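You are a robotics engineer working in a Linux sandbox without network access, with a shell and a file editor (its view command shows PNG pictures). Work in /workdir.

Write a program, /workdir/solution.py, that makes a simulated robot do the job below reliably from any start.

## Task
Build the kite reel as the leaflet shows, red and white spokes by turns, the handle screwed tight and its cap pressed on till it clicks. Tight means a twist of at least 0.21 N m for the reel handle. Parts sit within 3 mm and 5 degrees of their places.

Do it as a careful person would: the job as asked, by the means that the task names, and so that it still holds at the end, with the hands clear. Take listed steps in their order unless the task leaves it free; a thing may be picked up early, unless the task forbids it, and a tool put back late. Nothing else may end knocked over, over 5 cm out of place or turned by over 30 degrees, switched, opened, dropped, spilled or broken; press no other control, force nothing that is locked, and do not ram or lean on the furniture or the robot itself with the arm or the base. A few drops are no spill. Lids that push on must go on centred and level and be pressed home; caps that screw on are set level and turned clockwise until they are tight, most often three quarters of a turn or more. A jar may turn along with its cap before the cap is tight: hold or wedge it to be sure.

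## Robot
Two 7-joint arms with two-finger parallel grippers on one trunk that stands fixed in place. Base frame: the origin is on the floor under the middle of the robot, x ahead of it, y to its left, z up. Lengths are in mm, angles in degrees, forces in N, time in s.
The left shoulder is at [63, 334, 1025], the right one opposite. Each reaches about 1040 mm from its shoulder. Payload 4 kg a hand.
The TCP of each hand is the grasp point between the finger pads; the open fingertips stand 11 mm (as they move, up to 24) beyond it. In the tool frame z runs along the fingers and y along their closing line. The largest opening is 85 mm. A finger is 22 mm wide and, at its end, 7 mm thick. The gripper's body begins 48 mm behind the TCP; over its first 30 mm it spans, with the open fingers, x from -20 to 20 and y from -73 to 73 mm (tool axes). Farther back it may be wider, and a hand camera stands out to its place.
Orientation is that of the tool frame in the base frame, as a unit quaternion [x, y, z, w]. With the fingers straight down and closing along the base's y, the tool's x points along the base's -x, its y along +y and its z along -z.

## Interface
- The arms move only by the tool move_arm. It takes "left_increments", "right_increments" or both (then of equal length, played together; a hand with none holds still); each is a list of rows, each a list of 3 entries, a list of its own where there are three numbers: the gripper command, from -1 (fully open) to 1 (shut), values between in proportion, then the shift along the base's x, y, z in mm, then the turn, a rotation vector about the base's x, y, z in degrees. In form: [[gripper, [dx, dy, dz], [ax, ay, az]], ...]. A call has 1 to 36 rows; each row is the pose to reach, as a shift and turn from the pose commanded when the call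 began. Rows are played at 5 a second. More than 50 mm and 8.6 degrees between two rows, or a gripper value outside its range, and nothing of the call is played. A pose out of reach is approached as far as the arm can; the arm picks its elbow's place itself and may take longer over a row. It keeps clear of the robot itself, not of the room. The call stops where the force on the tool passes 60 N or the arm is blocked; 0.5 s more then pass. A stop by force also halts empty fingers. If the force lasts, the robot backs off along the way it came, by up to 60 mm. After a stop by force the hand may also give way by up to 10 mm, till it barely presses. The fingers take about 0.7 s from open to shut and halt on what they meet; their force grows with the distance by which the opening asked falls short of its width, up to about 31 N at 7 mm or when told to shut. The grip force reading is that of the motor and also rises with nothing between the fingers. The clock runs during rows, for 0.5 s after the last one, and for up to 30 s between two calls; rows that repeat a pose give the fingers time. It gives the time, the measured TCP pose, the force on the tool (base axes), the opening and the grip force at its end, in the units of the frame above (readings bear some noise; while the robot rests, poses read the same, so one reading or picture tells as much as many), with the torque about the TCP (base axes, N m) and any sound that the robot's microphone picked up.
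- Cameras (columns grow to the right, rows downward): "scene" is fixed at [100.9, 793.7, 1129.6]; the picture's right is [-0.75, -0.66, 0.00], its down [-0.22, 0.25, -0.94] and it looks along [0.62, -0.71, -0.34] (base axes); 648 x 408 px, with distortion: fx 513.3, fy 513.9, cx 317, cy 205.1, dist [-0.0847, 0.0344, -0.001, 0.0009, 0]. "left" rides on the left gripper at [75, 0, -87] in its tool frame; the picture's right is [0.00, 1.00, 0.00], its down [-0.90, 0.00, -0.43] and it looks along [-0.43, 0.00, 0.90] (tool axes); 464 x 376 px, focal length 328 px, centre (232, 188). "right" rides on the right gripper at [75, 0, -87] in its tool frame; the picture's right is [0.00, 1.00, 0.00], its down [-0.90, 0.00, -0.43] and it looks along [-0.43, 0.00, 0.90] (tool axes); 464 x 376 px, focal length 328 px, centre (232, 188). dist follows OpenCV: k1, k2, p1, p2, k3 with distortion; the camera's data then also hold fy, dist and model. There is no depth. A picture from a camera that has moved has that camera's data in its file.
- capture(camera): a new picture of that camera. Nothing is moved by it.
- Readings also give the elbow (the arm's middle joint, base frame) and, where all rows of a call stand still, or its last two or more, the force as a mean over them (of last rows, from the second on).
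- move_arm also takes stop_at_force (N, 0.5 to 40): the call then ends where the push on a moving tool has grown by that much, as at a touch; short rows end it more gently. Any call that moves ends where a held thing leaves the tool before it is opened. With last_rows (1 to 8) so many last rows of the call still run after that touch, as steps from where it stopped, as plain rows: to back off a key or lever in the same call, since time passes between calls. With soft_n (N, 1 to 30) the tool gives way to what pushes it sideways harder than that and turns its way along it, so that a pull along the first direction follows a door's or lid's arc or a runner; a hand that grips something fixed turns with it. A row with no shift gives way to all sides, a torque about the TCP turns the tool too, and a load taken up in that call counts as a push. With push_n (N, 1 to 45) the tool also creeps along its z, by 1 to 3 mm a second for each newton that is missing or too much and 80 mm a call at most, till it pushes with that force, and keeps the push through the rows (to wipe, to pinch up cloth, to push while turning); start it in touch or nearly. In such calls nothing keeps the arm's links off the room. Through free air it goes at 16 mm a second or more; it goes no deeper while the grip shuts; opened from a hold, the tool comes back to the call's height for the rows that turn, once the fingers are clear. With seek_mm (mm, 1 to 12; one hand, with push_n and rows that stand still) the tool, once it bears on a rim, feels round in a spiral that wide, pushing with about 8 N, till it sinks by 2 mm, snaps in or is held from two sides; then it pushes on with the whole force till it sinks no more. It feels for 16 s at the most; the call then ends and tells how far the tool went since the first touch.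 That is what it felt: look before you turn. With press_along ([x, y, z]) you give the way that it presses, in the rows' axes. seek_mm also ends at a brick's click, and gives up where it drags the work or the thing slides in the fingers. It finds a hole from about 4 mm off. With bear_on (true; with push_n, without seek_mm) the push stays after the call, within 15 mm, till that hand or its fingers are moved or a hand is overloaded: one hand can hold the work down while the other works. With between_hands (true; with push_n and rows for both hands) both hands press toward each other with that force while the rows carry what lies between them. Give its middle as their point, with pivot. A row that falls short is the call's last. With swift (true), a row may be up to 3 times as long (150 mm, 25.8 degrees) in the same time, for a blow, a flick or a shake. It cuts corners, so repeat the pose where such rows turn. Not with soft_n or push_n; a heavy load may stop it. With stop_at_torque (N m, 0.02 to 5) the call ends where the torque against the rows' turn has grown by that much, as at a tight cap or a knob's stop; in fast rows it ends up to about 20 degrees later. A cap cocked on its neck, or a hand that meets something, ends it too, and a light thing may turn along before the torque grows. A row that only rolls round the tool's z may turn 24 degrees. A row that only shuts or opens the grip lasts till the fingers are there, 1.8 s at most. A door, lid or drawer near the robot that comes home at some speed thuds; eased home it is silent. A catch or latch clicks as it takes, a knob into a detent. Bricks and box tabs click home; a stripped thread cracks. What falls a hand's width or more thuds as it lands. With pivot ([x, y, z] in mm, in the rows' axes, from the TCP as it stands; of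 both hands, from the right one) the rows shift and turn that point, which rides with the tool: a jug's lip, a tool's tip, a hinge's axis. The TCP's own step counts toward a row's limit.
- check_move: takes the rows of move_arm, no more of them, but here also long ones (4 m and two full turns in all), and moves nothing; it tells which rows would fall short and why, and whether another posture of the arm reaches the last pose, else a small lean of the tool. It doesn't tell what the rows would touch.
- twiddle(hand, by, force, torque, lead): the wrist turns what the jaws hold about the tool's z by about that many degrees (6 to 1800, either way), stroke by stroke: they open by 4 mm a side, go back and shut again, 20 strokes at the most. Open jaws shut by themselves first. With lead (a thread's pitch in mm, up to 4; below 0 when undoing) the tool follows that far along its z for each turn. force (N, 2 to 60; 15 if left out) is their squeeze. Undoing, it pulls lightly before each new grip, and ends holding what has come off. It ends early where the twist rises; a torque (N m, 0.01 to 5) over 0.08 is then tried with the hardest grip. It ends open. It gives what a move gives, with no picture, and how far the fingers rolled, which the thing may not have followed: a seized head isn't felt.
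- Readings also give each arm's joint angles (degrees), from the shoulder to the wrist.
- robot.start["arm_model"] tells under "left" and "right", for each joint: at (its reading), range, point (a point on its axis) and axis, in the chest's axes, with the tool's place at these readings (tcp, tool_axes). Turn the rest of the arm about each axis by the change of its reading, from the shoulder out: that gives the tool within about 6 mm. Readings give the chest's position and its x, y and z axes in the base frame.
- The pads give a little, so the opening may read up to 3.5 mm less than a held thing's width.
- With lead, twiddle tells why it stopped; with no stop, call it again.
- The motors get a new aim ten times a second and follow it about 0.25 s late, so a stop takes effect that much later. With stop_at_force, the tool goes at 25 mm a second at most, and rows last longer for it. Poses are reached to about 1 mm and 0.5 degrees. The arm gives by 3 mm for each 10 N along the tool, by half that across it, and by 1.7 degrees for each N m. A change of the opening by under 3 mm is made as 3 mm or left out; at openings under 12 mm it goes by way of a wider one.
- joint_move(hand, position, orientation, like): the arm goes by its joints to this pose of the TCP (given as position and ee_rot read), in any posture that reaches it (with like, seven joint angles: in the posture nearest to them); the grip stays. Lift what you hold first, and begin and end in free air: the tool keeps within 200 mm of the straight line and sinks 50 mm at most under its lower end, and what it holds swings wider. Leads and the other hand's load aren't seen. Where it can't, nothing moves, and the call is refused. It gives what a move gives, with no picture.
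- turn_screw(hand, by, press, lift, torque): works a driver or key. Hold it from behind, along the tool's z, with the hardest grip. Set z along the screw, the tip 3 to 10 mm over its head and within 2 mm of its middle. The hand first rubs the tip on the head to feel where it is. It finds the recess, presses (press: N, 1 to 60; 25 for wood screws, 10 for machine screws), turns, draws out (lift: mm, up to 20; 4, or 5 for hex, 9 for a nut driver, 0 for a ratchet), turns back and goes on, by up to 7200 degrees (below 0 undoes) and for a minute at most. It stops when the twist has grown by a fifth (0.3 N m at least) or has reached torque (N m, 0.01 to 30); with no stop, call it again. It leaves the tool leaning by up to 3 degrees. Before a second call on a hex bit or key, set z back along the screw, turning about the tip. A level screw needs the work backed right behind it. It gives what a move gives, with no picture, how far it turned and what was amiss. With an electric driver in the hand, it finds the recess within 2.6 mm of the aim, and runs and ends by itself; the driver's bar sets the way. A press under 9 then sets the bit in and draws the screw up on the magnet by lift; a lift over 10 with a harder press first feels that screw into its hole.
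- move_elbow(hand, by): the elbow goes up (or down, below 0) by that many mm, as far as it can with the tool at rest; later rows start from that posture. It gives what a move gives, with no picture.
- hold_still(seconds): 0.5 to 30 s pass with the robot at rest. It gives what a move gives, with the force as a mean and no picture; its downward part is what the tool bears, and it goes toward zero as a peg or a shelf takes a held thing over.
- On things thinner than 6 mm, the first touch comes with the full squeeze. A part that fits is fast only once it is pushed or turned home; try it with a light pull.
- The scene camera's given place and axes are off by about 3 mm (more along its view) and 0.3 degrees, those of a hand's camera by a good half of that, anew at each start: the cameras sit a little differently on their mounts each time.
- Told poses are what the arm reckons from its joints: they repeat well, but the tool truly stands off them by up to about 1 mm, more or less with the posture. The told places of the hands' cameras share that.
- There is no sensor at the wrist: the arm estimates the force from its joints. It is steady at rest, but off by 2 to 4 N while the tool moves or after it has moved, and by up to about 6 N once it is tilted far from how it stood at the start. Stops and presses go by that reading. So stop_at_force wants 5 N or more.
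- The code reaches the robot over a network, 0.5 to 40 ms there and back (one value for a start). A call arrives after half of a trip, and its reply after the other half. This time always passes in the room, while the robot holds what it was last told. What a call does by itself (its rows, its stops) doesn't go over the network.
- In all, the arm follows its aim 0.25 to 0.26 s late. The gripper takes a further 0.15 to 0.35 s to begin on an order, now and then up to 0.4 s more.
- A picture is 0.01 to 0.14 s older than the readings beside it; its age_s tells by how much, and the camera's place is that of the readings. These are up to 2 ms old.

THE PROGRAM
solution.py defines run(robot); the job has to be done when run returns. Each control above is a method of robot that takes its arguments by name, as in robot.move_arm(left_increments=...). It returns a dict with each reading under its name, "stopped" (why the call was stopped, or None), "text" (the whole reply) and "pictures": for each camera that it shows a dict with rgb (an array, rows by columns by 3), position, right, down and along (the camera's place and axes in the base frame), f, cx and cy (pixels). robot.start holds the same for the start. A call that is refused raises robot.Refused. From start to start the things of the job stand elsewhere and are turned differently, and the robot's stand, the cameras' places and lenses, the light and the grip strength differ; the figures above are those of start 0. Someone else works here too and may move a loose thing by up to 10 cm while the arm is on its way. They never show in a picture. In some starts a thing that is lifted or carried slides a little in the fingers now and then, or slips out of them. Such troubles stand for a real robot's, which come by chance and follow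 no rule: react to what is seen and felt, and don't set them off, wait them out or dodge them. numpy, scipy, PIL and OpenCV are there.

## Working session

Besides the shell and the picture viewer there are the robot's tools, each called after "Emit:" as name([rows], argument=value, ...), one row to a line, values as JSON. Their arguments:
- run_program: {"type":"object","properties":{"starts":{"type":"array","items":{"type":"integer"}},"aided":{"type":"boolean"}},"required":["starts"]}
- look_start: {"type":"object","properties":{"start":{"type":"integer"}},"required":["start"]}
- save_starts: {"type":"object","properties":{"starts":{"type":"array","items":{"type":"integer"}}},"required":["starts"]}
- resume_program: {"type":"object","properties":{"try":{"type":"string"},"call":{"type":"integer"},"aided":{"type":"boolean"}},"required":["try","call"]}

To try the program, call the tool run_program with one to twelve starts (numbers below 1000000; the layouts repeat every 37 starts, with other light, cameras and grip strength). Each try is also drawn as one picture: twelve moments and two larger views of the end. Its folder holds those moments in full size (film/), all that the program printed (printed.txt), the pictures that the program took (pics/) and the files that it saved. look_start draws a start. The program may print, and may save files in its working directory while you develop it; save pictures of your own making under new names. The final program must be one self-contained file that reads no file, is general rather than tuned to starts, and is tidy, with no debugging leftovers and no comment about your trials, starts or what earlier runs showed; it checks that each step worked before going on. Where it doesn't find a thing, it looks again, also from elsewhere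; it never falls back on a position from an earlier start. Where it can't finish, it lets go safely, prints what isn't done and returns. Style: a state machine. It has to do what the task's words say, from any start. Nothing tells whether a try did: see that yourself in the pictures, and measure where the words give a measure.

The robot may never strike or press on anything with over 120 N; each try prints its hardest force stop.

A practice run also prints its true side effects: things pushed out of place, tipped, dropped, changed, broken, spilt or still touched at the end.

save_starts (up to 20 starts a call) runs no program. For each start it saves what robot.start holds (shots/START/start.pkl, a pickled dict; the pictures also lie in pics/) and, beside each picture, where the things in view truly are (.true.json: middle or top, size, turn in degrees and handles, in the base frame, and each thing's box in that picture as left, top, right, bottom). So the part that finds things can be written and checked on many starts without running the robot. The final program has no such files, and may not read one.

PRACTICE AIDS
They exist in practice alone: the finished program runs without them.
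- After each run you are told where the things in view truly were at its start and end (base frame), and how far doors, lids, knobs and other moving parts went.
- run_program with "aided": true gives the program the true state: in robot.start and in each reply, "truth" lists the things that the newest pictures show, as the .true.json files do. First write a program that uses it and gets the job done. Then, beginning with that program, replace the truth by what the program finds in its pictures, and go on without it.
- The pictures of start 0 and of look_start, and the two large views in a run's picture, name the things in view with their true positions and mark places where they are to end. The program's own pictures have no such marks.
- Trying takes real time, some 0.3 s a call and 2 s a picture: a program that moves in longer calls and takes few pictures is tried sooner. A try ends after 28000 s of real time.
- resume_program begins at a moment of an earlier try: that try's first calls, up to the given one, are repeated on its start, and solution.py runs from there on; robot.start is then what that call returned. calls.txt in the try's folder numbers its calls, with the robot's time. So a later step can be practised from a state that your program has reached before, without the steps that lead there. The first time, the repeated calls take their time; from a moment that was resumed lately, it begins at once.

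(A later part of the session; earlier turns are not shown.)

```bash
cd /workdir && wc -l src/*.py && cat build.sh && cat src/p1.py
```

```text
   318 src/p1.py
   287 src/p2.py
   306 src/p3.py
   418 src/p4.py
   817 src/p5.py
  2146 total
cd /workdir; if [ "$1" = final ]; then cat src/p[0-9].py > solution.py; else (cat src/p[0-9].py; sed "s/@INJ@/$1/" devhook.py) > solution.py; fi; python3 -c "exec(open('solution.py').read())"
"""Builds the kite reel: hub, spokes, drilled disc, bearing, collar, handle and cap.

Every part is a turned shape that is found and measured by fitting its outline to the
pictures of the hand cameras. The left hand assembles. The right hand passes it what lies
too far off and holds the reel while the handle is tightened. Units: mm, degrees, N.
"""
import collections
import functools
import itertools
import re

import cv2
import numpy as np
from scipy.sparse import csr_matrix
from scipy.sparse.csgraph import dijkstra
from scipy.spatial import KDTree
from scipy.spatial.transform import Rotation

UP = np.array([0.0, 0.0, 1.0])


# ---------------------------------------------------------------- geometry

def unit(v):
    return v / np.maximum(np.linalg.norm(v, axis=-1, keepdims=True), 1e-9)


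def turn(vector):
    """The rotation matrix of a rotation vector."""
    return Rotation.from_rotvec(vector, degrees=True).as_matrix()


OVER = turn([180, 0, 0])


def turn_of(matrix):
    return Rotation.from_matrix(matrix).as_rotvec(degrees=True)


def turn_onto(a, b):
    """The least rotation that takes direction a to direction b."""
    normal = np.cross(a, b)
    if np.linalg.norm(normal) < 1e-9:
        normal = np.cross(a, [0.6, 0.8, 0.0]) * 1e-9
    return turn(unit(normal) * angle_between(a, b))


def angle_between(a, b):
    return np.degrees(np.arctan2(np.linalg.norm(np.cross(a, b)), np.dot(a, b)))


def heading(angle):
    return np.array([np.cos(np.radians(angle)), np.sin(np.radians(angle)), 0.0])


def bearing_of(v):
    return np.degrees(np.arctan2(v[1], v[0]))


def wrap(angle, period=360.0):
    return (angle + period / 2) % period - period / 2


def flat_distance(a, b):
    return float(np.hypot(a[0] - b[0], a[1] - b[1]))


class Pose:
    """A place p and axes R (as columns)."""

    def __init__(self, p, R=np.eye(3)):
        self.p, self.R = np.array(p, float), np.array(R, float)

    def __mul__(self, other):
        return Pose(self.out(other.p), self.R @ other.R)

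    def inverse(self):
        return Pose(-self.p @ self.R, self.R.T)

    def out(self, points):
        return np.asarray(points, float) @ self.R.T + self.p

    def into(self, points):
        return (points - self.p) @ self.R

    def moved(self, shift):
        return Pose(self.p + shift, self.R)

    def turned(self, rotation, about):
        return Pose(about + rotation @ (self.p - about), rotation @ self.R)

    @property
    def axis(self):
        return self.R[:, 2]


def ring(radius, height, angles):
    radius, height, angles = np.broadcast_arrays(radius, height, angles)
    return np.stack([radius * np.cos(angles), radius * np.sin(angles), height], -1)


class Shape:
    """A turned part. Its profile lists (radius, height, paint of the stretch that follows),
    out along the bottom, up the side and in over the top. grip gives the width between the
    pads, the height at which they hold, and how far that spot lies beyond the TCP."""

    GRAIN = 0.25
    BORDER = 4.0

    def __init__(self, name, profile, grip, holes=None, two_way=False):
        self.name, self.holes, self.two_way = name, holes, two_way
        self.width, self.grip_height, self.grip_depth = grip
        self.corners = np.array([row[:2] for row in profile], float)
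        self.paints = [row[2] for row in profile]
        self.runs = np.roll(self.corners, -1, 0) - self.corners
        self.normals = unit(self.runs[:, ::-1] * [1, -1])
        self.radius, self.height = self.corners.max(0)
        self.middle = UP * self.height / 2
        self.flip = Pose(UP * self.height, OVER)
        self.size = np.hypot(self.radius, self.height / 2)
        bend = (self.normals * np.roll(self.normals, 1, 0)).sum(1)
        self.creases = [bend[i] < 0.75 or paint != self.paints[i - 1]
                        for i, paint in enumerate(self.paints)]
        cells = (self.corners + [0, self.BORDER]) / self.GRAIN
        section = np.zeros((cells.max(0)[::-1] + self.BORDER / self.GRAIN).astype(int), np.uint8)
        cv2.fillPoly(section, [np.round(cells).astype(np.int32)], 1)
        self.section = cv2.erode(section, np.ones((3, 3), np.uint8)) > 0
        self.skin, self.skin_normals, self.skin_paints = self.cover(max(2.5, self.size / 14))

    def cover(self, spacing):
        """Points spread over the surface, with their normals and paints."""
        points, normals, paints = [], [], []
        for corner, run, normal, paint in zip(self.corners, self.runs, self.normals, self.paints):
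            steps = int(np.ceil(np.linalg.norm(run) / spacing)) if paint not in (None, 'bore') else 0
            for step in range(steps):
                radius, height = corner + run * (step + 0.5) / steps
                count = max(6, int(2 * np.pi * radius / spacing))
                angles = (np.arange(count) + step % 2 / 2) * 2 * np.pi / count
                points.append(ring(radius, height, angles))
                normals.append(ring(normal[0], normal[1], angles))
                paints += [paint] * count
        return np.concatenate(points), np.concatenate(normals), np.array(paints)

    def contains(self, points):
        rows = ((points[..., 2] + self.BORDER) / self.GRAIN + 0.5).astype(int)
        columns = (np.hypot(points[..., 0], points[..., 1]) / self.GRAIN + 0.5).astype(int)
        return self.section[np.clip(rows, 0, self.section.shape[0] - 1),
                            np.minimum(columns, self.section.shape[1] - 1)]

    def outline(self, eye, spacing, holes=True):
        """Points and tangents of the edges that an eye at this place could see."""
        points, tangents = [], []
        eye_radius, eye_angle = np.hypot(eye[0], eye[1]), np.arctan2(eye[1], eye[0])
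        for i, ((radius, height), run) in enumerate(zip(self.corners, self.runs)):
            normal = self.normals[i]
            if radius > 0:
                count = int(np.clip(2 * np.pi * radius / spacing, 12, 90))
                angles = np.arange(count) * 2 * np.pi / count
                outward = eye_radius * np.cos(angles - eye_angle) - radius
                before, after = (n[0] * outward + n[1] * (eye[2] - height) > 0
                                 for n in (self.normals[i - 1], normal))
                angles = angles[(before | after) if self.creases[i] else (before != after)]
                points.append(ring(radius, height, angles))
                tangents.append(ring(1.0, 0.0, angles + np.pi / 2))
            if normal[0] > 0.1:
                lean = normal[1] * (eye[2] - height) / normal[0]
                cosine = (radius - lean) / max(eye_radius, 1e-6)
                count = int(np.linalg.norm(run) / spacing + 0.5)
                if abs(cosine) < 1 and count:
                    share = (np.arange(count) + 0.5) / count
                    for angle in eye_angle + np.arccos(cosine) * np.array([-1, 1]):
                        points.append(ring(radius + run[0] * share, height + run[1] * share, angle))
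                        tangents.append(np.tile(unit(ring(run[0], run[1], angle)), (count, 1)))
        if self.holes and holes:
            radius, height = self.holes
            angles = np.arange(12) * np.pi / 6
            for hole in range(6):
                points.append(ring(radius, height, angles) + SPOKE_CIRCLE * heading(60 * hole))
                tangents.append(ring(1.0, 0.0, angles + np.pi / 2))
        return np.concatenate(points), np.concatenate(tangents)


def disc_face(height):
    return [(0, 0, 'blue'), (84.9, 0, 'blue'), (84.7, height, 'blue'), (79.3, height, 'white'),
            (75.8, height, 'blue'), (47.3, height, 'white'), (43.8, height, 'blue'),
            (39.3, height, 'red'), (35.8, height, 'blue')]


def spoke_shape(colour):
    return Shape(colour + ' spoke', [
        (0, 0, 'wood'), (4.9, 0, 'wood'), (4.9, 10.3, colour), (8.9, 10.3, colour),
        (8.9, 75.6, colour), (4.9, 75.6, 'wood'), (4.9, 84.5, 'wood'), (0, 84.5, None)],
        grip=(18, 64, 13), two_way=True)


SPOKE_CIRCLE = 62.0
SHOULDER = (8.9, 80.6)
BASE = Shape('disc with axle', [
    *disc_face(15), (4.9, 15, 'steel'), (4.9, 137, 'steel'), (0, 137, None)],
    grip=(10, 94, 5), holes=(5.5, 15))
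DISC = Shape('drilled disc', [
    *disc_face(12), (21.8, 12, 'blue'), (21.8, 25.5, 'blue'), (16, 25.5, 'blue'),
    (16, 22.6, 'blue'), (5.3, 22.6, 'bore'), (0, 22.6, None)], grip=(43, 20, 16.5), holes=(5.8, 12))
HUB = Shape('hub', [
    (0, 0, 'dark'), (5.3, 0, 'wood'), (15.6, 0, 'wood'), (15.6, 65.3, 'wood'), (5.3, 65.3, 'dark'),
    (0, 65.3, None)], grip=(32, 54, 16), two_way=True)
SPOKES = RED_SPOKE, WHITE_SPOKE = spoke_shape('red'), spoke_shape('white')
BEARING = Shape('ball bearing', [
    (5.1, 0, 'steel'), (8.2, 0, 'seal'), (12.3, 0, 'steel'), (14.6, 0, 'steel'),
    (14.6, 9, 'steel'), (12.3, 9, 'seal'), (8.2, 9, 'steel'), (5.1, 9, 'bore')],
    grip=(29, 5, 20), two_way=True)
COLLAR = Shape('brass collar', [
    (5.2, 0, 'brass'), (10.6, 0, 'brass'), (10.6, 12, 'brass'), (5.2, 12, 'bore')],
    grip=(21, 6, 20), two_way=True)
HANDLE = Shape('handle', [
    (0, 15, 'bore'), (5, 15, 'bore'), (5, 0, 'brass'), (13.3, 0, 'brass'), (13.3, 17.1, 'brown'),
    (15.5, 24.4, 'brown'), (15.9, 84.5, 'brown'), (14.5, 89.9, 'brown'), (10.1, 89.9, 'wood'),
    (10.1, 96.5, 'wood'), (8.6, 99, 'wood'), (0, 99, None)], grip=(32, 67, 12))
CAP = Shape('cap', [
    (0, 0, 'dark'), (10, 0, 'red'), (15.8, 0, 'red'), (15.9, 12.6, 'red'), (12, 14.5, 'red'),
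    (7, 16.1, 'red'), (0, 17, None)], grip=(32, 6, 19.5))


class Thing:
    """A part and what is known of where it is. Once fitted it has a seat on the reel."""

    def __init__(self, shape, pose=None):
        self.shape, self.pose = shape, pose
        self.seat = None
        self.last_seen = None
        self.views = []
        self.bad_grips = []
        self.dead_ends = []
        self.false_finds = []

    @property
    def middle(self):
        return self.pose.out(self.shape.middle)

    @property
    def skin(self):
        return self.pose.out(self.shape.skin)

    @property
    def lean(self):
        return angle_between(self.pose.axis, UP)

    @property
    def hull(self):
        """The skin with its upper faces a little sunk, as a fingertip may come close to those."""
        return self.skin - UP * 2.2 * (self.shape.skin_normals @ self.pose.R[2] > 0.95)[:, None]

    def lose(self):
        self.last_seen, self.pose, self.seat = self.middle, None, None

    def refute(self):
        """A closer look has shown that the thing is not there."""
        self.false_finds.append(self.middle)
        self.lose()

    def distances(self, points):
        """How far the points lie outside the cylinder that encloses the thing."""
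        local = self.pose.into(points) - self.shape.middle
        beyond = np.stack([np.hypot(local[..., 0], local[..., 1]) - self.shape.radius,
                           np.abs(local[..., 2]) - self.shape.height / 2], -1)
        return np.linalg.norm(np.maximum(beyond, 0), axis=-1) + np.minimum(beyond.max(-1), 0)

    def overlaps(self, other):
        inner = self.middle + 0.7 * (self.skin - self.middle)
        return other.shape.contains(other.pose.into(inner)).mean() > 0.1


def unhidden(eye, points, things):
    """Which points are not hidden from the eye by these things."""
    steps = np.concatenate([np.geomspace(0.8, 20, 12), np.arange(25, 170, 5.0)])
    seen = np.ones(len(points), bool)
    towards = unit(eye - points)
    for thing in things:
        offset = thing.middle - points
        aside = (offset ** 2).sum(1) - (offset * towards).sum(1) ** 2
        near = seen & (aside < thing.shape.size ** 2)
        if near.any():
            rays = points[near, None] + towards[near, None] * steps[:, None]
            seen[near] = ~thing.shape.contains(thing.pose.into(rays)).any(1)
    return seen


CAMERA = np.array([75.0, 0.0, -87.0])


def tool_axes(yaw, tilt=0.0):
    """Fingers down, the camera on the side of this yaw, the fingers swung toward it by tilt."""
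    return turn([0, 0, yaw]) @ turn([0, -tilt, 0]) @ OVER


def finger_length(gap):
    return 24 - 13 * (gap / 85) ** 2.5


def hand_boxes(gap):
    """The hand as boxes (lowest and highest corner) in the tool frame, for y above 0."""
    inner, tip = gap / 2, finger_length(gap)
    return np.array([
        [[-11, inner, tip - 38], [11, inner + 7, tip]],
        [[-14, inner + 1, -50], [14, inner + 16, tip - 33]],
        [[-12, inner + 8, -60], [12, inner + 29, tip - 42]],
        [[-12, inner + 8, -78], [12, max(54, inner + 31), tip - 56]],
        [[-20, 0, -78], [20, max(64, inner + 31), -48]],
        [[-52, 0, -140], [42, 64, -78]],
        [[40, 0, -125], [102, 26, -72]],
        [[-52, 0, -330], [48, 48, -140]]], float)


def box_distances(points, boxes):
    """How far each point (tool frame) lies outside each box; below 0 inside."""
    mirrored = np.stack([points[..., 0], np.abs(points[..., 1]), points[..., 2]], -1)[..., None, :]
    beyond = np.maximum(boxes[:, 0] - mirrored, mirrored - boxes[:, 1])
    return np.linalg.norm(np.maximum(beyond, 0), axis=-1) + np.minimum(beyond.max(-1), 0)
```

```bash
cd /workdir && cat src/p2.py
```

```text
# ---------------------------------------------------------------- pictures

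def lookup(image, pixels):
    """The image's values at these (column, row) places, which come as a 2-D array."""
    pixels = pixels.astype(np.float32)
    return cv2.remap(image, pixels[..., 0], pixels[..., 1], cv2.INTER_LINEAR,
                     borderMode=cv2.BORDER_REPLICATE)


class View:
    """A picture from a hand's camera, with where the camera and the fingers stood."""

    def __init__(self, picture, side, tool, gap, mount_error):
        axes = np.array([picture[key] for key in ('right', 'down', 'along')], float).T
        self.told = Pose(picture['position'], Rotation.from_matrix(axes).as_matrix())
        self.camera = self.told * mount_error
        self.side, self.tool, self.gap = side, tool, gap
        self.focal = picture['f']
        self.centre = np.array([picture['cx'], picture['cy']]) - 0.5
        self.rgb = cv2.GaussianBlur(np.asarray(picture['rgb'], np.float32), (0, 0), 0.8)
        self.limit = np.array(self.rgb.shape[1::-1]) - 1
        light = cv2.GaussianBlur(self.rgb.mean(2), (0, 0), 3)[..., None] + 25
        self.slopes = [cv2.Sobel(self.rgb, cv2.CV_32F, dx, 1 - dx) / (8 * light) for dx in (1, 0)]

    def project(self, points, camera=None):
        local = (camera or self.camera).into(points)
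        return self.centre + self.focal * local[..., :2] / np.maximum(local[..., 2:], 1.0)

    def scale(self, point):
        """Millimetres per pixel at this point."""
        return max(self.camera.into(point)[2], 30.0) / self.focal

    def frames(self, pixels, margin=3):
        return ((pixels > margin) & (pixels < self.limit - margin)).all(-1)

    def past_fingers(self, points):
        """Which points lie in the picture and are not hidden by the fingers."""
        seen = self.frames(self.project(points))
        start, run = self.tool.into(points), (self.camera.p - points) @ self.tool.R
        for (low, high), side in itertools.product(hand_boxes(self.gap)[:5], (1, -1)):
            mirror = np.array([1, side, 1])
            ends = (np.array([low, high])[:, None] - start * mirror) / (run * mirror + 1e-9)
            seen &= np.maximum(ends.min(0).max(1), 0.0) > np.minimum(ends.max(0).min(1), 1.0)
        return seen

    def sees(self, points, things):
        seen = self.past_fingers(points)
        seen[seen] = unhidden(self.camera.p, points[seen], things)
        return seen

    def outline(self, thing, others=(), spacing=4.0, holes=True, whole=False):
        """The thing's visible edges (whole: all that it does not hide itself): points in its
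        own frame, and normals in the picture."""
        points, tangents = thing.shape.outline(
            thing.pose.into(self.camera.p), spacing * self.scale(thing.middle), holes)
        screens = [thing] + [other for other in others if other is not thing]
        placed = thing.pose.out(points)
        seen = unhidden(self.camera.p, placed, screens) if whole else self.sees(placed, screens)
        points, tangents = points[seen], tangents[seen]
        along = unit(self.project(thing.pose.out(points + 0.1 * tangents))
                     - self.project(thing.pose.out(points)))
        return points, along[:, ::-1] * [1, -1]

    def edge_peaks(self, pixels, normals, reach):
        """Offsets along each normal, and the strength of the edge that peaks at each."""
        steps = np.arange(-reach - 0.5, reach + 0.6, 0.5)
        track = pixels[:, None] + steps[:, None] * normals[:, None]
        by_column, by_row = (lookup(slope, track) for slope in self.slopes)
        nx, ny = normals[:, 0, None, None], normals[:, 1, None, None]
        across = np.linalg.norm(by_column * nx + by_row * ny, axis=-1)
        along = np.linalg.norm(by_column * ny - by_row * nx, axis=-1)
        smooth = cv2.GaussianBlur(across, (5, 1), 1.0)
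        before, here, after = smooth[:, :-2], smooth[:, 1:-1], smooth[:, 2:]
        peak = (here > before) & (here >= after)
        offsets = steps[1:-1] + peak * 0.25 * (after - before) / np.maximum(
            2 * here - before - after, 1e-9)
        return offsets, peak * edge_strength(across, along)[:, 1:-1]

    def open_pixels(self):
        """Which pixels show something other than the fingers."""
        columns, rows = np.meshgrid(np.arange(self.limit[0] + 1), np.arange(self.limit[1] + 1))
        rays = (np.stack([columns, rows], -1)[::2, ::2] - self.centre) / self.focal
        far = self.camera.out(300 * np.dstack([rays, np.ones(rays.shape[:2])]))
        seen = self.past_fingers(far.reshape(-1, 3)).reshape(rays.shape[:2])
        return seen[rows // 2, columns // 2]

    def edge_maps(self, slack):
        """For each of eight directions, the strongest edge within slack pixels of each pixel."""
        maps = []
        for angle in np.arange(8) * np.pi / 8:
            across, along = (np.linalg.norm(self.slopes[0] * np.cos(a) + self.slopes[1] * np.sin(a),
                                            axis=-1) for a in (angle, angle + np.pi / 2))
            maps.append(self.widen(edge_strength(across, along), slack, 0.3))
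        return np.array(maps)

    def widen(self, image, slack, unseen):
        image = cv2.dilate(image.astype(np.float32), np.ones((2 * slack + 1,) * 2, np.uint8))
        return np.where(self.open_pixels, image, np.float32(unseen))

    def cells(self, points):
        """Row and column of the pixel nearest to each point."""
        pixels = np.clip(self.project(points) + 0.5, 0, self.limit).astype(int)
        return pixels[..., 1], pixels[..., 0]


def likeness(rgb, paint):
    """From 0 to 1: how well these colours go with the paint."""
    def above(value, low, high):
        return np.clip((value - low) / (high - low), 0, 1)

    logs = np.log(rgb + 8)
    red, yellow, light = logs[..., 0] - logs[..., 1], logs[..., 1] - logs[..., 2], rgb.mean(-1)
    grey = above(np.abs(red), 0.35, 0.15) * above(np.abs(yellow), 0.42, 0.25)
    warm = above(red, -0.05, 0.05) * above(yellow, 0.1, 0.25)
    if paint == 'blue':
        return above(yellow, 0.0, -0.15)
    if paint == 'red':
        return above(red - np.maximum(yellow, 0), 0.05, 0.3) * above(red, 0.25, 0.4)
    if paint == 'white':
        return np.maximum(grey, 0.4 * warm) * above(light, 15, 40)
    if paint == 'steel':
        return np.maximum(grey, 0.3)
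    if paint == 'seal':
        return grey * above(light, 190, 150)
    if paint == 'dark':
        return above(light, 110, 60)
    if paint == 'brass':
        return np.maximum.reduce([warm * above(yellow - red, 0.4, 0.7), above(light, 185, 210),
                                  warm * (0.3 + 0.4 * above(light, 45, 25))])
    if paint == 'brown':
        return above(red, 0.3, 0.48) * above(red - yellow, 0.5, 0.25) * above(light, 140, 105)
    return warm * above(red - yellow, 0.4, 0.1) * above(light, 12, 30)


def edge_strength(across, along):
    """From 0 to 1: how surely these slopes across and along a line show an edge on it."""
    slope = np.maximum(across - 1.5 * along, 0) ** 2
    return slope / (slope + 0.04 ** 2)


def fit_edges(views, things, others, place, spread, reach=4.0, holes=True):
    """The parameters x that lay the things' outlines on the edges in the views. place(x, view)
    gives the things' motion and the camera's pose; spread is how far x may stray from 0."""
    spread = np.asarray(spread, float)
    x = np.zeros(len(spread))
    for width in (reach / 2, max(reach / 4, 1.0), 0.7):
        slopes, offsets, strengths = [], [], []
        for view in views:
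            motion, camera = place(x, view)
            models = [Thing(thing.shape, motion * thing.pose) for thing in things]
            outlines = [view.outline(model, [*models, *others], holes=holes) for model in models]
            points = np.concatenate([thing.pose.out(outline[0])
                                     for thing, outline in zip(things, outlines)])
            normals = np.concatenate([outline[1] for outline in outlines])
            if len(points) < 8:
                continue
            pixels = view.project(motion.out(points), camera)
            nudged = [place(x + 0.01 * step, view) for step in np.eye(len(x))]
            slopes.append(np.stack([((view.project(m.out(points), c) - pixels) * normals).sum(1)
                                    for m, c in nudged], 1) / 0.01)
            offset, strength = view.edge_peaks(pixels, normals, reach)
            offsets.append(offset)
            strengths.append(strength)
        if not slopes:
            break
        slopes, offsets, strengths = map(np.concatenate, (slopes, offsets, strengths))
        step = np.zeros(len(x))
        for _ in range(8):
            misses = offsets - (slopes @ step)[:, None]
            votes = strengths * np.exp(-0.5 * (misses / width) ** 2)
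            votes /= votes.sum(1, keepdims=True) + 0.3
            weighted = slopes.T * votes.sum(1) / 2
            step = np.linalg.solve(weighted @ slopes + np.diag(spread ** -2),
                                   slopes.T @ (votes * offsets).sum(1) / 2 - x / spread ** 2)
        x += step
    return x


def nudge(x, about):
    """The motion that turns by x[3:] about a point and shifts by x[:3]."""
    return Pose([0, 0, 0]).turned(turn(x[3:6]), about).moved(x[:3])


def fit_motion(views, things, others, spread, reach=4.0, holes=True):
    """The small motion of the things, all together, that fits the views best."""
    def place(x, view):
        return nudge(x, things[0].middle), view.camera

    return nudge(fit_edges(views, things, others, place, spread, reach, holes), things[0].middle)


def fit_pose(views, thing, others, spread, reach=4.0, holes=True):
    return fit_motion(views, [thing], others, spread, reach, holes) * thing.pose


def judge(views, thing, others, by_colour=True):
    """From 0 to 1: how well the views bear out that the thing is where it is said to be."""
    shape = thing.shape
    edges, cores, colours = [np.zeros(12)], [np.zeros(4)], {}
    for view in views:
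        points, normals = view.outline(thing, others, holes=False)
        if len(points) == 0:
            continue
        edges.append(view.edge_peaks(view.project(thing.pose.out(points)), normals, 1.5)[1].max(1))
        cores.append(edges[-1][np.hypot(points[:, 0], points[:, 1]) < 25])
        towards = unit(thing.pose.into(view.camera.p) - shape.skin)
        seen = (shape.skin_normals * towards).sum(1) > 0.35
        seen[seen] = view.sees(thing.skin[seen], [thing, *others])
        for paint in set(shape.skin_paints[seen]):
            cells = view.cells(thing.skin[seen & (shape.skin_paints == paint)])
            colours.setdefault(paint, []).extend(likeness(view.rgb[cells], paint))
    if not colours:
        return 0.0
    colour = np.average([np.log(np.mean(c) + 0.1) for c in colours.values()],
                        weights=[min(len(c), 30) for c in colours.values()])
    edge = 0.7 * np.concatenate(edges).mean() + 0.3 * np.concatenate(cores).mean()
    return float(edge * np.exp(by_colour * colour))


def sweep(view, shape, attitudes, step, level, middle=None, radius=np.inf):
    """Scores and poses of the places in the view that look most like the shape resting on this
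    level in one of these attitudes."""
    middle = view.camera.p if middle is None else middle
    span = np.arange(-min(radius, 330), min(radius, 330), step)
    grid = np.stack(np.meshgrid(middle[0] + span, middle[1] + span, [level]), -1).reshape(-1, 3)
    grid = grid[view.open_pixels[view.cells(grid + UP * 10)]
                | view.open_pixels[view.cells(grid + UP * shape.height)]]
    if len(grid) == 0:
        return []
    slack = max(1, int(0.5 * step / view.scale(grid.mean(0)) + 0.3))
    edge_maps = view.edge_maps(slack)
    paint_maps = {paint: view.widen(likeness(view.rgb, paint), slack, 0.45)
                  for paint in set(shape.skin_paints)}
    found = []
    for attitude in attitudes:
        rest = resting_pose(shape, attitude, np.zeros(3))
        skin = rest.out(shape.skin)
        upper = (shape.skin_normals @ attitude[2] > 0.7) & (skin[:, 2] > 3)
        places, colour = grid, np.ones(len(grid))
        for paint in sorted(set(shape.skin_paints[upper])):
            points = skin[upper & (shape.skin_paints == paint)]
            points = points[np.linspace(0, len(points) - 1, 7).astype(int)]
            match = paint_maps[paint][view.cells(places[:, None] + points)].mean(1)
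            keep = match > 0.48
            places, colour = places[keep], (colour * match)[keep]
        tiles = np.floor(places[:, :2] / 70) @ [1, 1000]
        for tile in np.unique(tiles):
            inside = places[tiles == tile]
            model = Thing(shape, rest.moved(inside.mean(0)))
            points, normals = view.outline(model, spacing=5.0, holes=False, whole=True)
            directions = np.round(np.arctan2(normals[:, 1], normals[:, 0]) * 8 / np.pi).astype(int)
            cells = view.cells(inside[:, None] + rest.out(points))
            scores = edge_maps[(directions % 8, *cells)].mean(1) * colour[tiles == tile] ** 0.5
            for _ in range(2):
                best = inside[scores.argmax()]
                found.append((scores.max(), rest.moved(best)))
                scores = scores * (np.linalg.norm(inside - best, axis=1) > 20)
    return found


def resting_pose(shape, attitude, spot):
    """The shape in this attitude with its middle above the spot and its lowest point at it."""
    upright = attitude[2, 2]
    lowest = (shape.corners[:, 1] * upright
              - shape.corners[:, 0] * np.sqrt(max(1 - upright ** 2, 0))).min()
    return Pose(spot - attitude @ shape.middle * [1, 1, 0] - UP * lowest, attitude)


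def fit_spin(views, disc, others, filled=()):
    """The disc's pose, turned so that its holes, and the spokes in the filled ones, lie on
    those in the views. Of turns that fit equally well it takes the least."""
    radii, heights = np.array([SHOULDER if hole in filled else disc.shape.holes
                               for hole in range(6)]).T
    spins = np.arange(-30, 30, 1.0)
    centres = ring(SPOKE_CIRCLE, heights, np.radians(spins[:, None] + np.arange(0, 360, 60)))
    points = disc.pose.out(centres[:, :, None] + ring(radii[:, None], 0.0, np.arange(10) * np.pi / 5))
    scores = -0.01 * np.minimum(np.abs(spins), 3)
    for view in views:
        pixels = view.project(points)
        normals = unit(pixels - view.project(disc.pose.out(centres))[:, :, None])
        strengths = view.edge_peaks(pixels.reshape(-1, 2), normals.reshape(-1, 2), 1.5)[1].max(1)
        strengths[~view.sees(points.reshape(-1, 3), others)] = 0.15
        scores += strengths.reshape(len(spins), -1).mean(1)
    return disc.pose * Pose([0, 0, 0], turn([0, 0, spins[scores.argmax()]]))
```

```bash
cd /workdir && cat src/p3.py
```

```text
# ---------------------------------------------------------------- what is where

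class Fault(Exception):
    """A step went wrong in a way that another try may mend. A grave fault uses up several tries."""

    def __init__(self, what, gravity=1):
        super().__init__(what)
        self.gravity = gravity


class NotFound(Fault):
    """A loose part was not seen anywhere on the table."""


def level_attitude(R):
    """The attitude nearest to R that has its axis straight up or straight down."""
    return turn_onto(R[:, 2], UP * np.sign(R[2, 2])) @ R


def lying_attitude(yaw):
    return turn([0, 0, yaw]) @ turn([0, 90, 0])


class Bench:
    """The parts, and the board and the table that they lie on."""

    SURE = 0.42
    LIKELY = 0.3
    BOARD_HALF = np.array([170, 430])
    BOARD_THICKNESS = 9.0
    RACK_MIDDLE, RACK_HALF, RACK_HEIGHT = np.array([-35, 255]), np.array([16, 137]), 10.0

    def __init__(self):
        shapes = [BASE, DISC, *[RED_SPOKE] * 3, *[WHITE_SPOKE] * 3,
                  BEARING, CAP, HANDLE, HUB, COLLAR]
        self.things = [Thing(shape) for shape in shapes]
        self.base, self.disc = self.things[:2]
        self.board_top = 744.0
        self.board = None

    def one(self, shape):
        return next(thing for thing in self.things if thing.shape is shape)

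    def known(self, *but):
        return [thing for thing in self.things if thing.pose is not None and thing not in but]

    def fitted(self):
        return [thing for thing in self.things if thing.seat is not None]

    def obstacles(self, *but):
        """Points on all known parts but these, and on the rack's edge."""
        return np.concatenate([thing.hull for thing in self.known(*but)] + [self.rack_edge])

    @property
    def rack_edge(self):
        along = np.linspace(-1, 1, 60)
        outline = [(side, step) for side in (-1, 1) for step in along]
        outline += [(step, side) for side in (-1, 1) for step in along[::6]]
        points = self.board.out(np.pad(self.RACK_MIDDLE + self.RACK_HALF * outline, ((0, 0), (0, 1))))
        return points * [1, 1, 0] + UP * (self.board_top + self.RACK_HEIGHT - 2.2)

    def set_reel(self, pose):
        self.base.pose = Pose(pose.p, turn(UP * bearing_of(pose.R[:, 0])))
        for thing in self.fitted():
            thing.pose = self.base.pose * thing.seat

    def beyond_board(self, points):
        """How far the points lie outside the board's outline; below 0 inside."""
        return (np.abs(self.board.into(points)[..., :2]) - self.BOARD_HALF).max(-1)

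    def exposure(self, points):
        """How far the points lie off the middle stretch of the board, from which a thing is
        least likely to roll out of reach or off the table."""
        local = np.abs(self.board.into(points)[..., :2])
        return np.maximum(local - self.BOARD_HALF + [150, 70], 0).sum(-1)

    def beyond_rack(self, points):
        local = self.board.into(points)[..., :2]
        return (np.abs(local - self.RACK_MIDDLE) - self.RACK_HALF).max(-1)

    def ground(self, points):
        """The height of the table, the board or the rack under the points."""
        return (self.board_top - self.BOARD_THICKNESS * (self.beyond_board(points) > 3)
                + self.RACK_HEIGHT * (self.beyond_rack(points) < 0))

    def place_board(self):
        """Takes the board's place from the spokes in its rack, and its height from the base."""
        spokes = np.array([thing.pose.p for thing in self.known()
                           if thing.shape in SPOKES and thing.lean < 15])
        if len(spokes) < 3 or self.base.pose is None:
            raise Fault('the rack of spokes or the disc with the axle was not found')
        slope = np.polyfit(spokes[:, 1], spokes[:, 0], 1)[0]
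        ends = spokes[[spokes[:, 1].argmin(), spokes[:, 1].argmax()]]
        rack = Pose(ends.mean(0), turn([0, 0, -np.degrees(np.arctan(slope))]))
        self.board = rack * Pose([*-self.RACK_MIDDLE, 0])
        if abs(self.base.pose.p[2] - self.board_top) > 13:
            self.board_top = self.base.pose.p[2]

    def shelves(self, thing):
        """(height, middle, radius) of the discs' faces and the rack, where a thing may land."""
        if self.board is None:
            return []
        discs = [disc for disc in self.known(thing) if disc.shape.holes and disc.lean < 3]
        return [(self.board_top + self.RACK_HEIGHT, self.board.out([*self.RACK_MIDDLE, 0]), 140.0),
                *((disc.pose.p[2] + disc.shape.holes[1], disc.middle, DISC.radius) for disc in discs)]

    def settle(self, thing, within=6.0):
        """Sets a thing that rests level, or nearly so, exactly on what bears it, if its height
        has been measured within this distance of that."""
        shape, pose = thing.shape, thing.pose
        levels = [self.board_top - self.BOARD_THICKNESS, self.board_top]
        beyond = self.beyond_board(thing.middle)
        if abs(beyond) > shape.radius + 4 or shape.holes:
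            levels = [levels[int(beyond < 0)]]
        racked = (shape in SPOKES and abs(thing.lean - 90) > 85
                  and self.beyond_rack(thing.middle) < 0)
        if not shape.holes and not racked:
            levels += [level for level, middle, radius in self.shelves(thing)
                       if flat_distance(thing.middle, middle) < radius
                       and (radius == DISC.radius or self.beyond_rack(thing.middle) < 0)]
        if abs(thing.lean - 90) < 5:
            attitude = turn_onto(pose.axis, pose.axis * [1, 1, 0]) @ pose.R
        elif min(thing.lean, 180 - thing.lean) < (5 if shape.size > 30 else 15):
            attitude = level_attitude(pose.R)
        else:
            return
        rests = [resting_pose(shape, attitude, np.array([*thing.middle[:2], level]))
                 for level in levels]
        misses = [abs(rest.out(shape.middle)[2] - thing.middle[2]) for rest in rests]
        if min(misses) < (13 if racked else within):
            thing.pose = rests[int(np.argmin(misses))]

    def could_rest(self, model, thing):
        """Whether the thing could stay like the model: clear of the others, over the table, and
        either level or leaning on something."""
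        if any(model.overlaps(other) for other in self.known(thing)):
            return False
        if self.board is None:
            return True
        size = model.shape.size
        return self.board.into(model.middle)[0] > -self.BOARD_HALF[0] - 45 and (
            size < 30 or abs(wrap(model.lean, 90)) < 12 or abs(self.beyond_board(model.middle)) < size
            or model.distances(self.obstacles(thing)).min() < 6)

    def refine(self, thing, pose, views, first):
        """The score and pose of the best fit to the views, starting from a pose seen in one."""
        shape, others = thing.shape, self.known(thing)
        model = Thing(shape, pose)
        lying = abs(model.lean - 90) < 45
        lean = 8.0 if 4 < model.lean < 176 else 0.3 if shape.holes else 2.0
        model.pose = fit_pose([first], model, others, [4, 4, 1, lean, lean, lean], 5, False)
        ray = unit(first.camera.p - model.middle)
        starts = [(model.pose.moved(ray * rise / ray[2]), lean) for rise in (3, -6)]
        if self.board is not None and abs(self.beyond_board(model.middle)) < shape.size + 5:
            local = self.board.into(model.middle)[:2]
            side = int((np.abs(local) - self.BOARD_HALF).argmax())
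            edge = np.cross(UP, self.board.R[:, side] * np.sign(local[side]))
            if not shape.holes and (lying or shape.height < 30):
                slope = turn(edge * (12 if lying else 22))
                starts.append((model.pose.turned(slope, model.middle), 6.0))
        if shape is CAP:
            starts += [(start * shape.flip, lean) for start, lean in starts]
        fits = []
        for model.pose, lean in starts:
            model.pose = fit_pose(views, model, others, [4, 4, 3, lean, lean, lean], 5, False)
            if self.could_rest(model, thing):
                doubts = sum(flat_distance(model.middle, false) < 15 for false in thing.false_finds)
                fits.append((judge(views, model, others) - 0.2 * doubts, model.pose))
        return max(fits, key=lambda fit: fit[0], default=(0.0, pose))

    def attitudes(self, shape, kind):
        """The attitudes of a part that rests as usual, has fallen over, or leans on something."""
        if kind == 'leaning':
            leans = (10, 25, 45) if shape.holes else (20, 45, 70)
            return [turn([0, 0, yaw]) @ turn([0, lean, 0]) for lean in leans
                    for yaw in range(0, 360, 15 if shape.size * lean > 1000 else 30)]
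        if (kind == 'usual') != (shape is HANDLE):
            return [np.eye(3)]
        if shape.holes:
            return []
        period, step = 180 if shape.two_way else 360, 7.5 if shape.height > 30 else 15
        return [lying_attitude(yaw) for yaw in np.arange(0, period, step)]

    def find(self, things, views, kind='usual'):
        """Looks for these things, all of one shape, in the views and notes those it finds."""
        shape = things[0].shape
        attitudes = self.attitudes(shape, kind)
        step = 4.0 if len(attitudes) > 1 else 2.0
        places = [(self.board_top - 3, None, np.inf)]
        if shape is not BASE:
            places += [shelf for shelf in self.shelves(things[0]) if shelf[2] == DISC.radius]
        hits = sorted(((score, pose, view) for view in views for place in places
                       for score, pose in sweep(view, shape, attitudes, step, *place)),
                      key=lambda hit: -hit[0])
        tried, fits = [], []
        for _, pose, view in hits:
            model = Thing(shape, pose)
            if any(model.overlaps(other) for other in self.known(*things) + tried):
                continue
            tried.append(model)
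            same_hand = [other for other in views if other.side == view.side]
            fits.append((*self.refine(things[0], pose, same_hand, view), same_hand))
            if len(tried) > len(things) + 3:
                break
        missing = list(things)
        for score, pose, same_hand in sorted(fits, key=lambda fit: -fit[0]):
            model = Thing(shape, pose)
            taken = any(model.overlaps(thing) for thing in things if thing not in missing)
            if missing and score > self.SURE and not taken:
                thing = missing.pop(0)
                thing.pose, thing.views = pose, same_hand
                if shape.holes:
                    thing.pose = fit_spin(same_hand, thing, self.known(thing))
                if self.board is not None:
                    self.settle(thing)
        return not missing

    def find_discs(self, views, kind='usual'):
        """The two discs look alike: each is the one whose middle fits it better."""
        for thing, rival in ((self.base, DISC), (self.disc, BASE)):
            if thing.pose is None and self.find([thing], views, kind):
                swapped = thing.pose * Pose(UP * (thing.shape.holes[1] - rival.holes[1]))
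                if judge(thing.views, Thing(rival, swapped), []) > judge(thing.views, thing, []):
                    thing.pose = None

    def follow(self, thing, view, reach=8.0):
        """Updates a loose thing from a new view; tells whether it is about where it was."""
        others = self.known(thing)
        if view.sees(thing.skin, others).mean() < 0.2:
            return True
        level = min(thing.lean, 180 - thing.lean) < 1
        lean, spin = (0.1, 1.0) if level else (2.0, 8.0)
        model = Thing(thing.shape, thing.pose)
        rivals = [Thing(CAP, thing.pose * CAP.flip)] if level and thing.shape is CAP else []
        for each, span in itertools.product([model, *rivals], (reach, 3.0)):
            each.pose = fit_pose([view], each, others, [5, 5, 0.3, lean, lean, spin], span)
        bars = [self.LIKELY] + [judge([view], rival, others) for rival in rivals]
        if judge([view], model, others) < max(bars):
            return False
        stayed = flat_distance(model.middle, thing.middle) < 5
        thing.views = [old for old in thing.views if stayed and old.side == view.side][-3:] + [view]
        if not level and len(thing.views) > 1:
            model.pose = fit_pose(thing.views, model, others, [2, 2, 2, 4, 4, 4], 3.0)
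            self.settle(model)
            model.pose = fit_pose([view], model, others, [2, 2, 0.1, 0.1, 0.1, 2], 3.0)
        thing.pose = model.pose
        return True

    @property
    def deck(self):
        """The reel's upper disc."""
        return self.disc if self.disc.seat else self.base

    def shows_reel(self, view):
        """Whether enough of the upper disc should be in the view to tell the reel's place."""
        circle = ring(SPOKE_CIRCLE, self.deck.shape.holes[1] + 1, np.arange(24) * np.pi / 12)
        return view.sees(self.deck.pose.out(circle), self.known(self.deck)).mean() > 0.2

    def follow_reel(self, view, reach=8.0):
        """Updates the reel from a new view; tells whether it is about where it was."""
        before, deck = self.base.pose, self.deck
        reel = [self.base, *self.fitted()]
        loose = self.known(*reel)
        level = [0.05, 0.05]
        self.set_reel(fit_motion([view], [deck], self.known(deck), [6, 6, 0.5, *level, 0.1], reach,
                                 holes=False) * before)
        filled = [round(bearing_of(thing.seat.p) / 60) % 6 for thing in self.fitted()
                  if thing.seat.p[:2].any() and deck is self.base]
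        centred = [thing for thing in self.fitted() if thing is not deck and not thing.seat.p[:2].any()]
        if angle_between(view.camera.p - deck.middle, UP) < 58:
            spun = fit_spin([view], deck, loose + centred, filled)
            self.set_reel(spun * deck.pose.inverse() * self.base.pose)
        self.set_reel(fit_motion([view], reel, loose, [2, 2, 0.7, *level, 1.5], 3.0) * self.base.pose)
        if judge([view], deck, self.known(deck)) < self.SURE:
            self.set_reel(before)
            return False
        return True

    def search_reel(self, view, radius):
        """Looks for the reel within this radius of where it was; tells whether it was found."""
        deck, before = self.deck, self.base.pose
        hits = sweep(view, deck.shape, [np.eye(3)], 2.5, deck.pose.p[2], deck.middle, radius)
        rival = None if self.disc.seat or self.disc.pose is None else self.disc.middle
        shifts = [(pose.p - deck.pose.p) * [1, 1, 0]
                  for _, pose in sorted(hits, key=lambda hit: -hit[0])
                  if rival is None or flat_distance(pose.p, rival) > 40]
        for shift in shifts[:3]:
            self.set_reel(before.moved(shift))
            if self.follow_reel(view):
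                return True
        self.set_reel(before)
        return False

    def free_spots(self, thing, radius):
        """Places on the board, and how much room a thing of this radius has at each."""
        xs, ys = (np.arange(-half + 32, half - 31, 12.0) for half in self.BOARD_HALF)
        spots = self.board.out(np.stack(np.meshgrid(xs, ys, [0]), -1).reshape(-1, 3))
        spots[:, 2] = self.board_top
        room = self.beyond_rack(spots)
        for other in self.known(thing):
            if other.middle[2] - other.shape.size < self.board_top + 100:
                apart = np.linalg.norm(spots[:, None, :2] - other.skin[::3, :2], axis=-1)
                room = np.minimum(room, apart.min(1))
        return spots, room - radius
```

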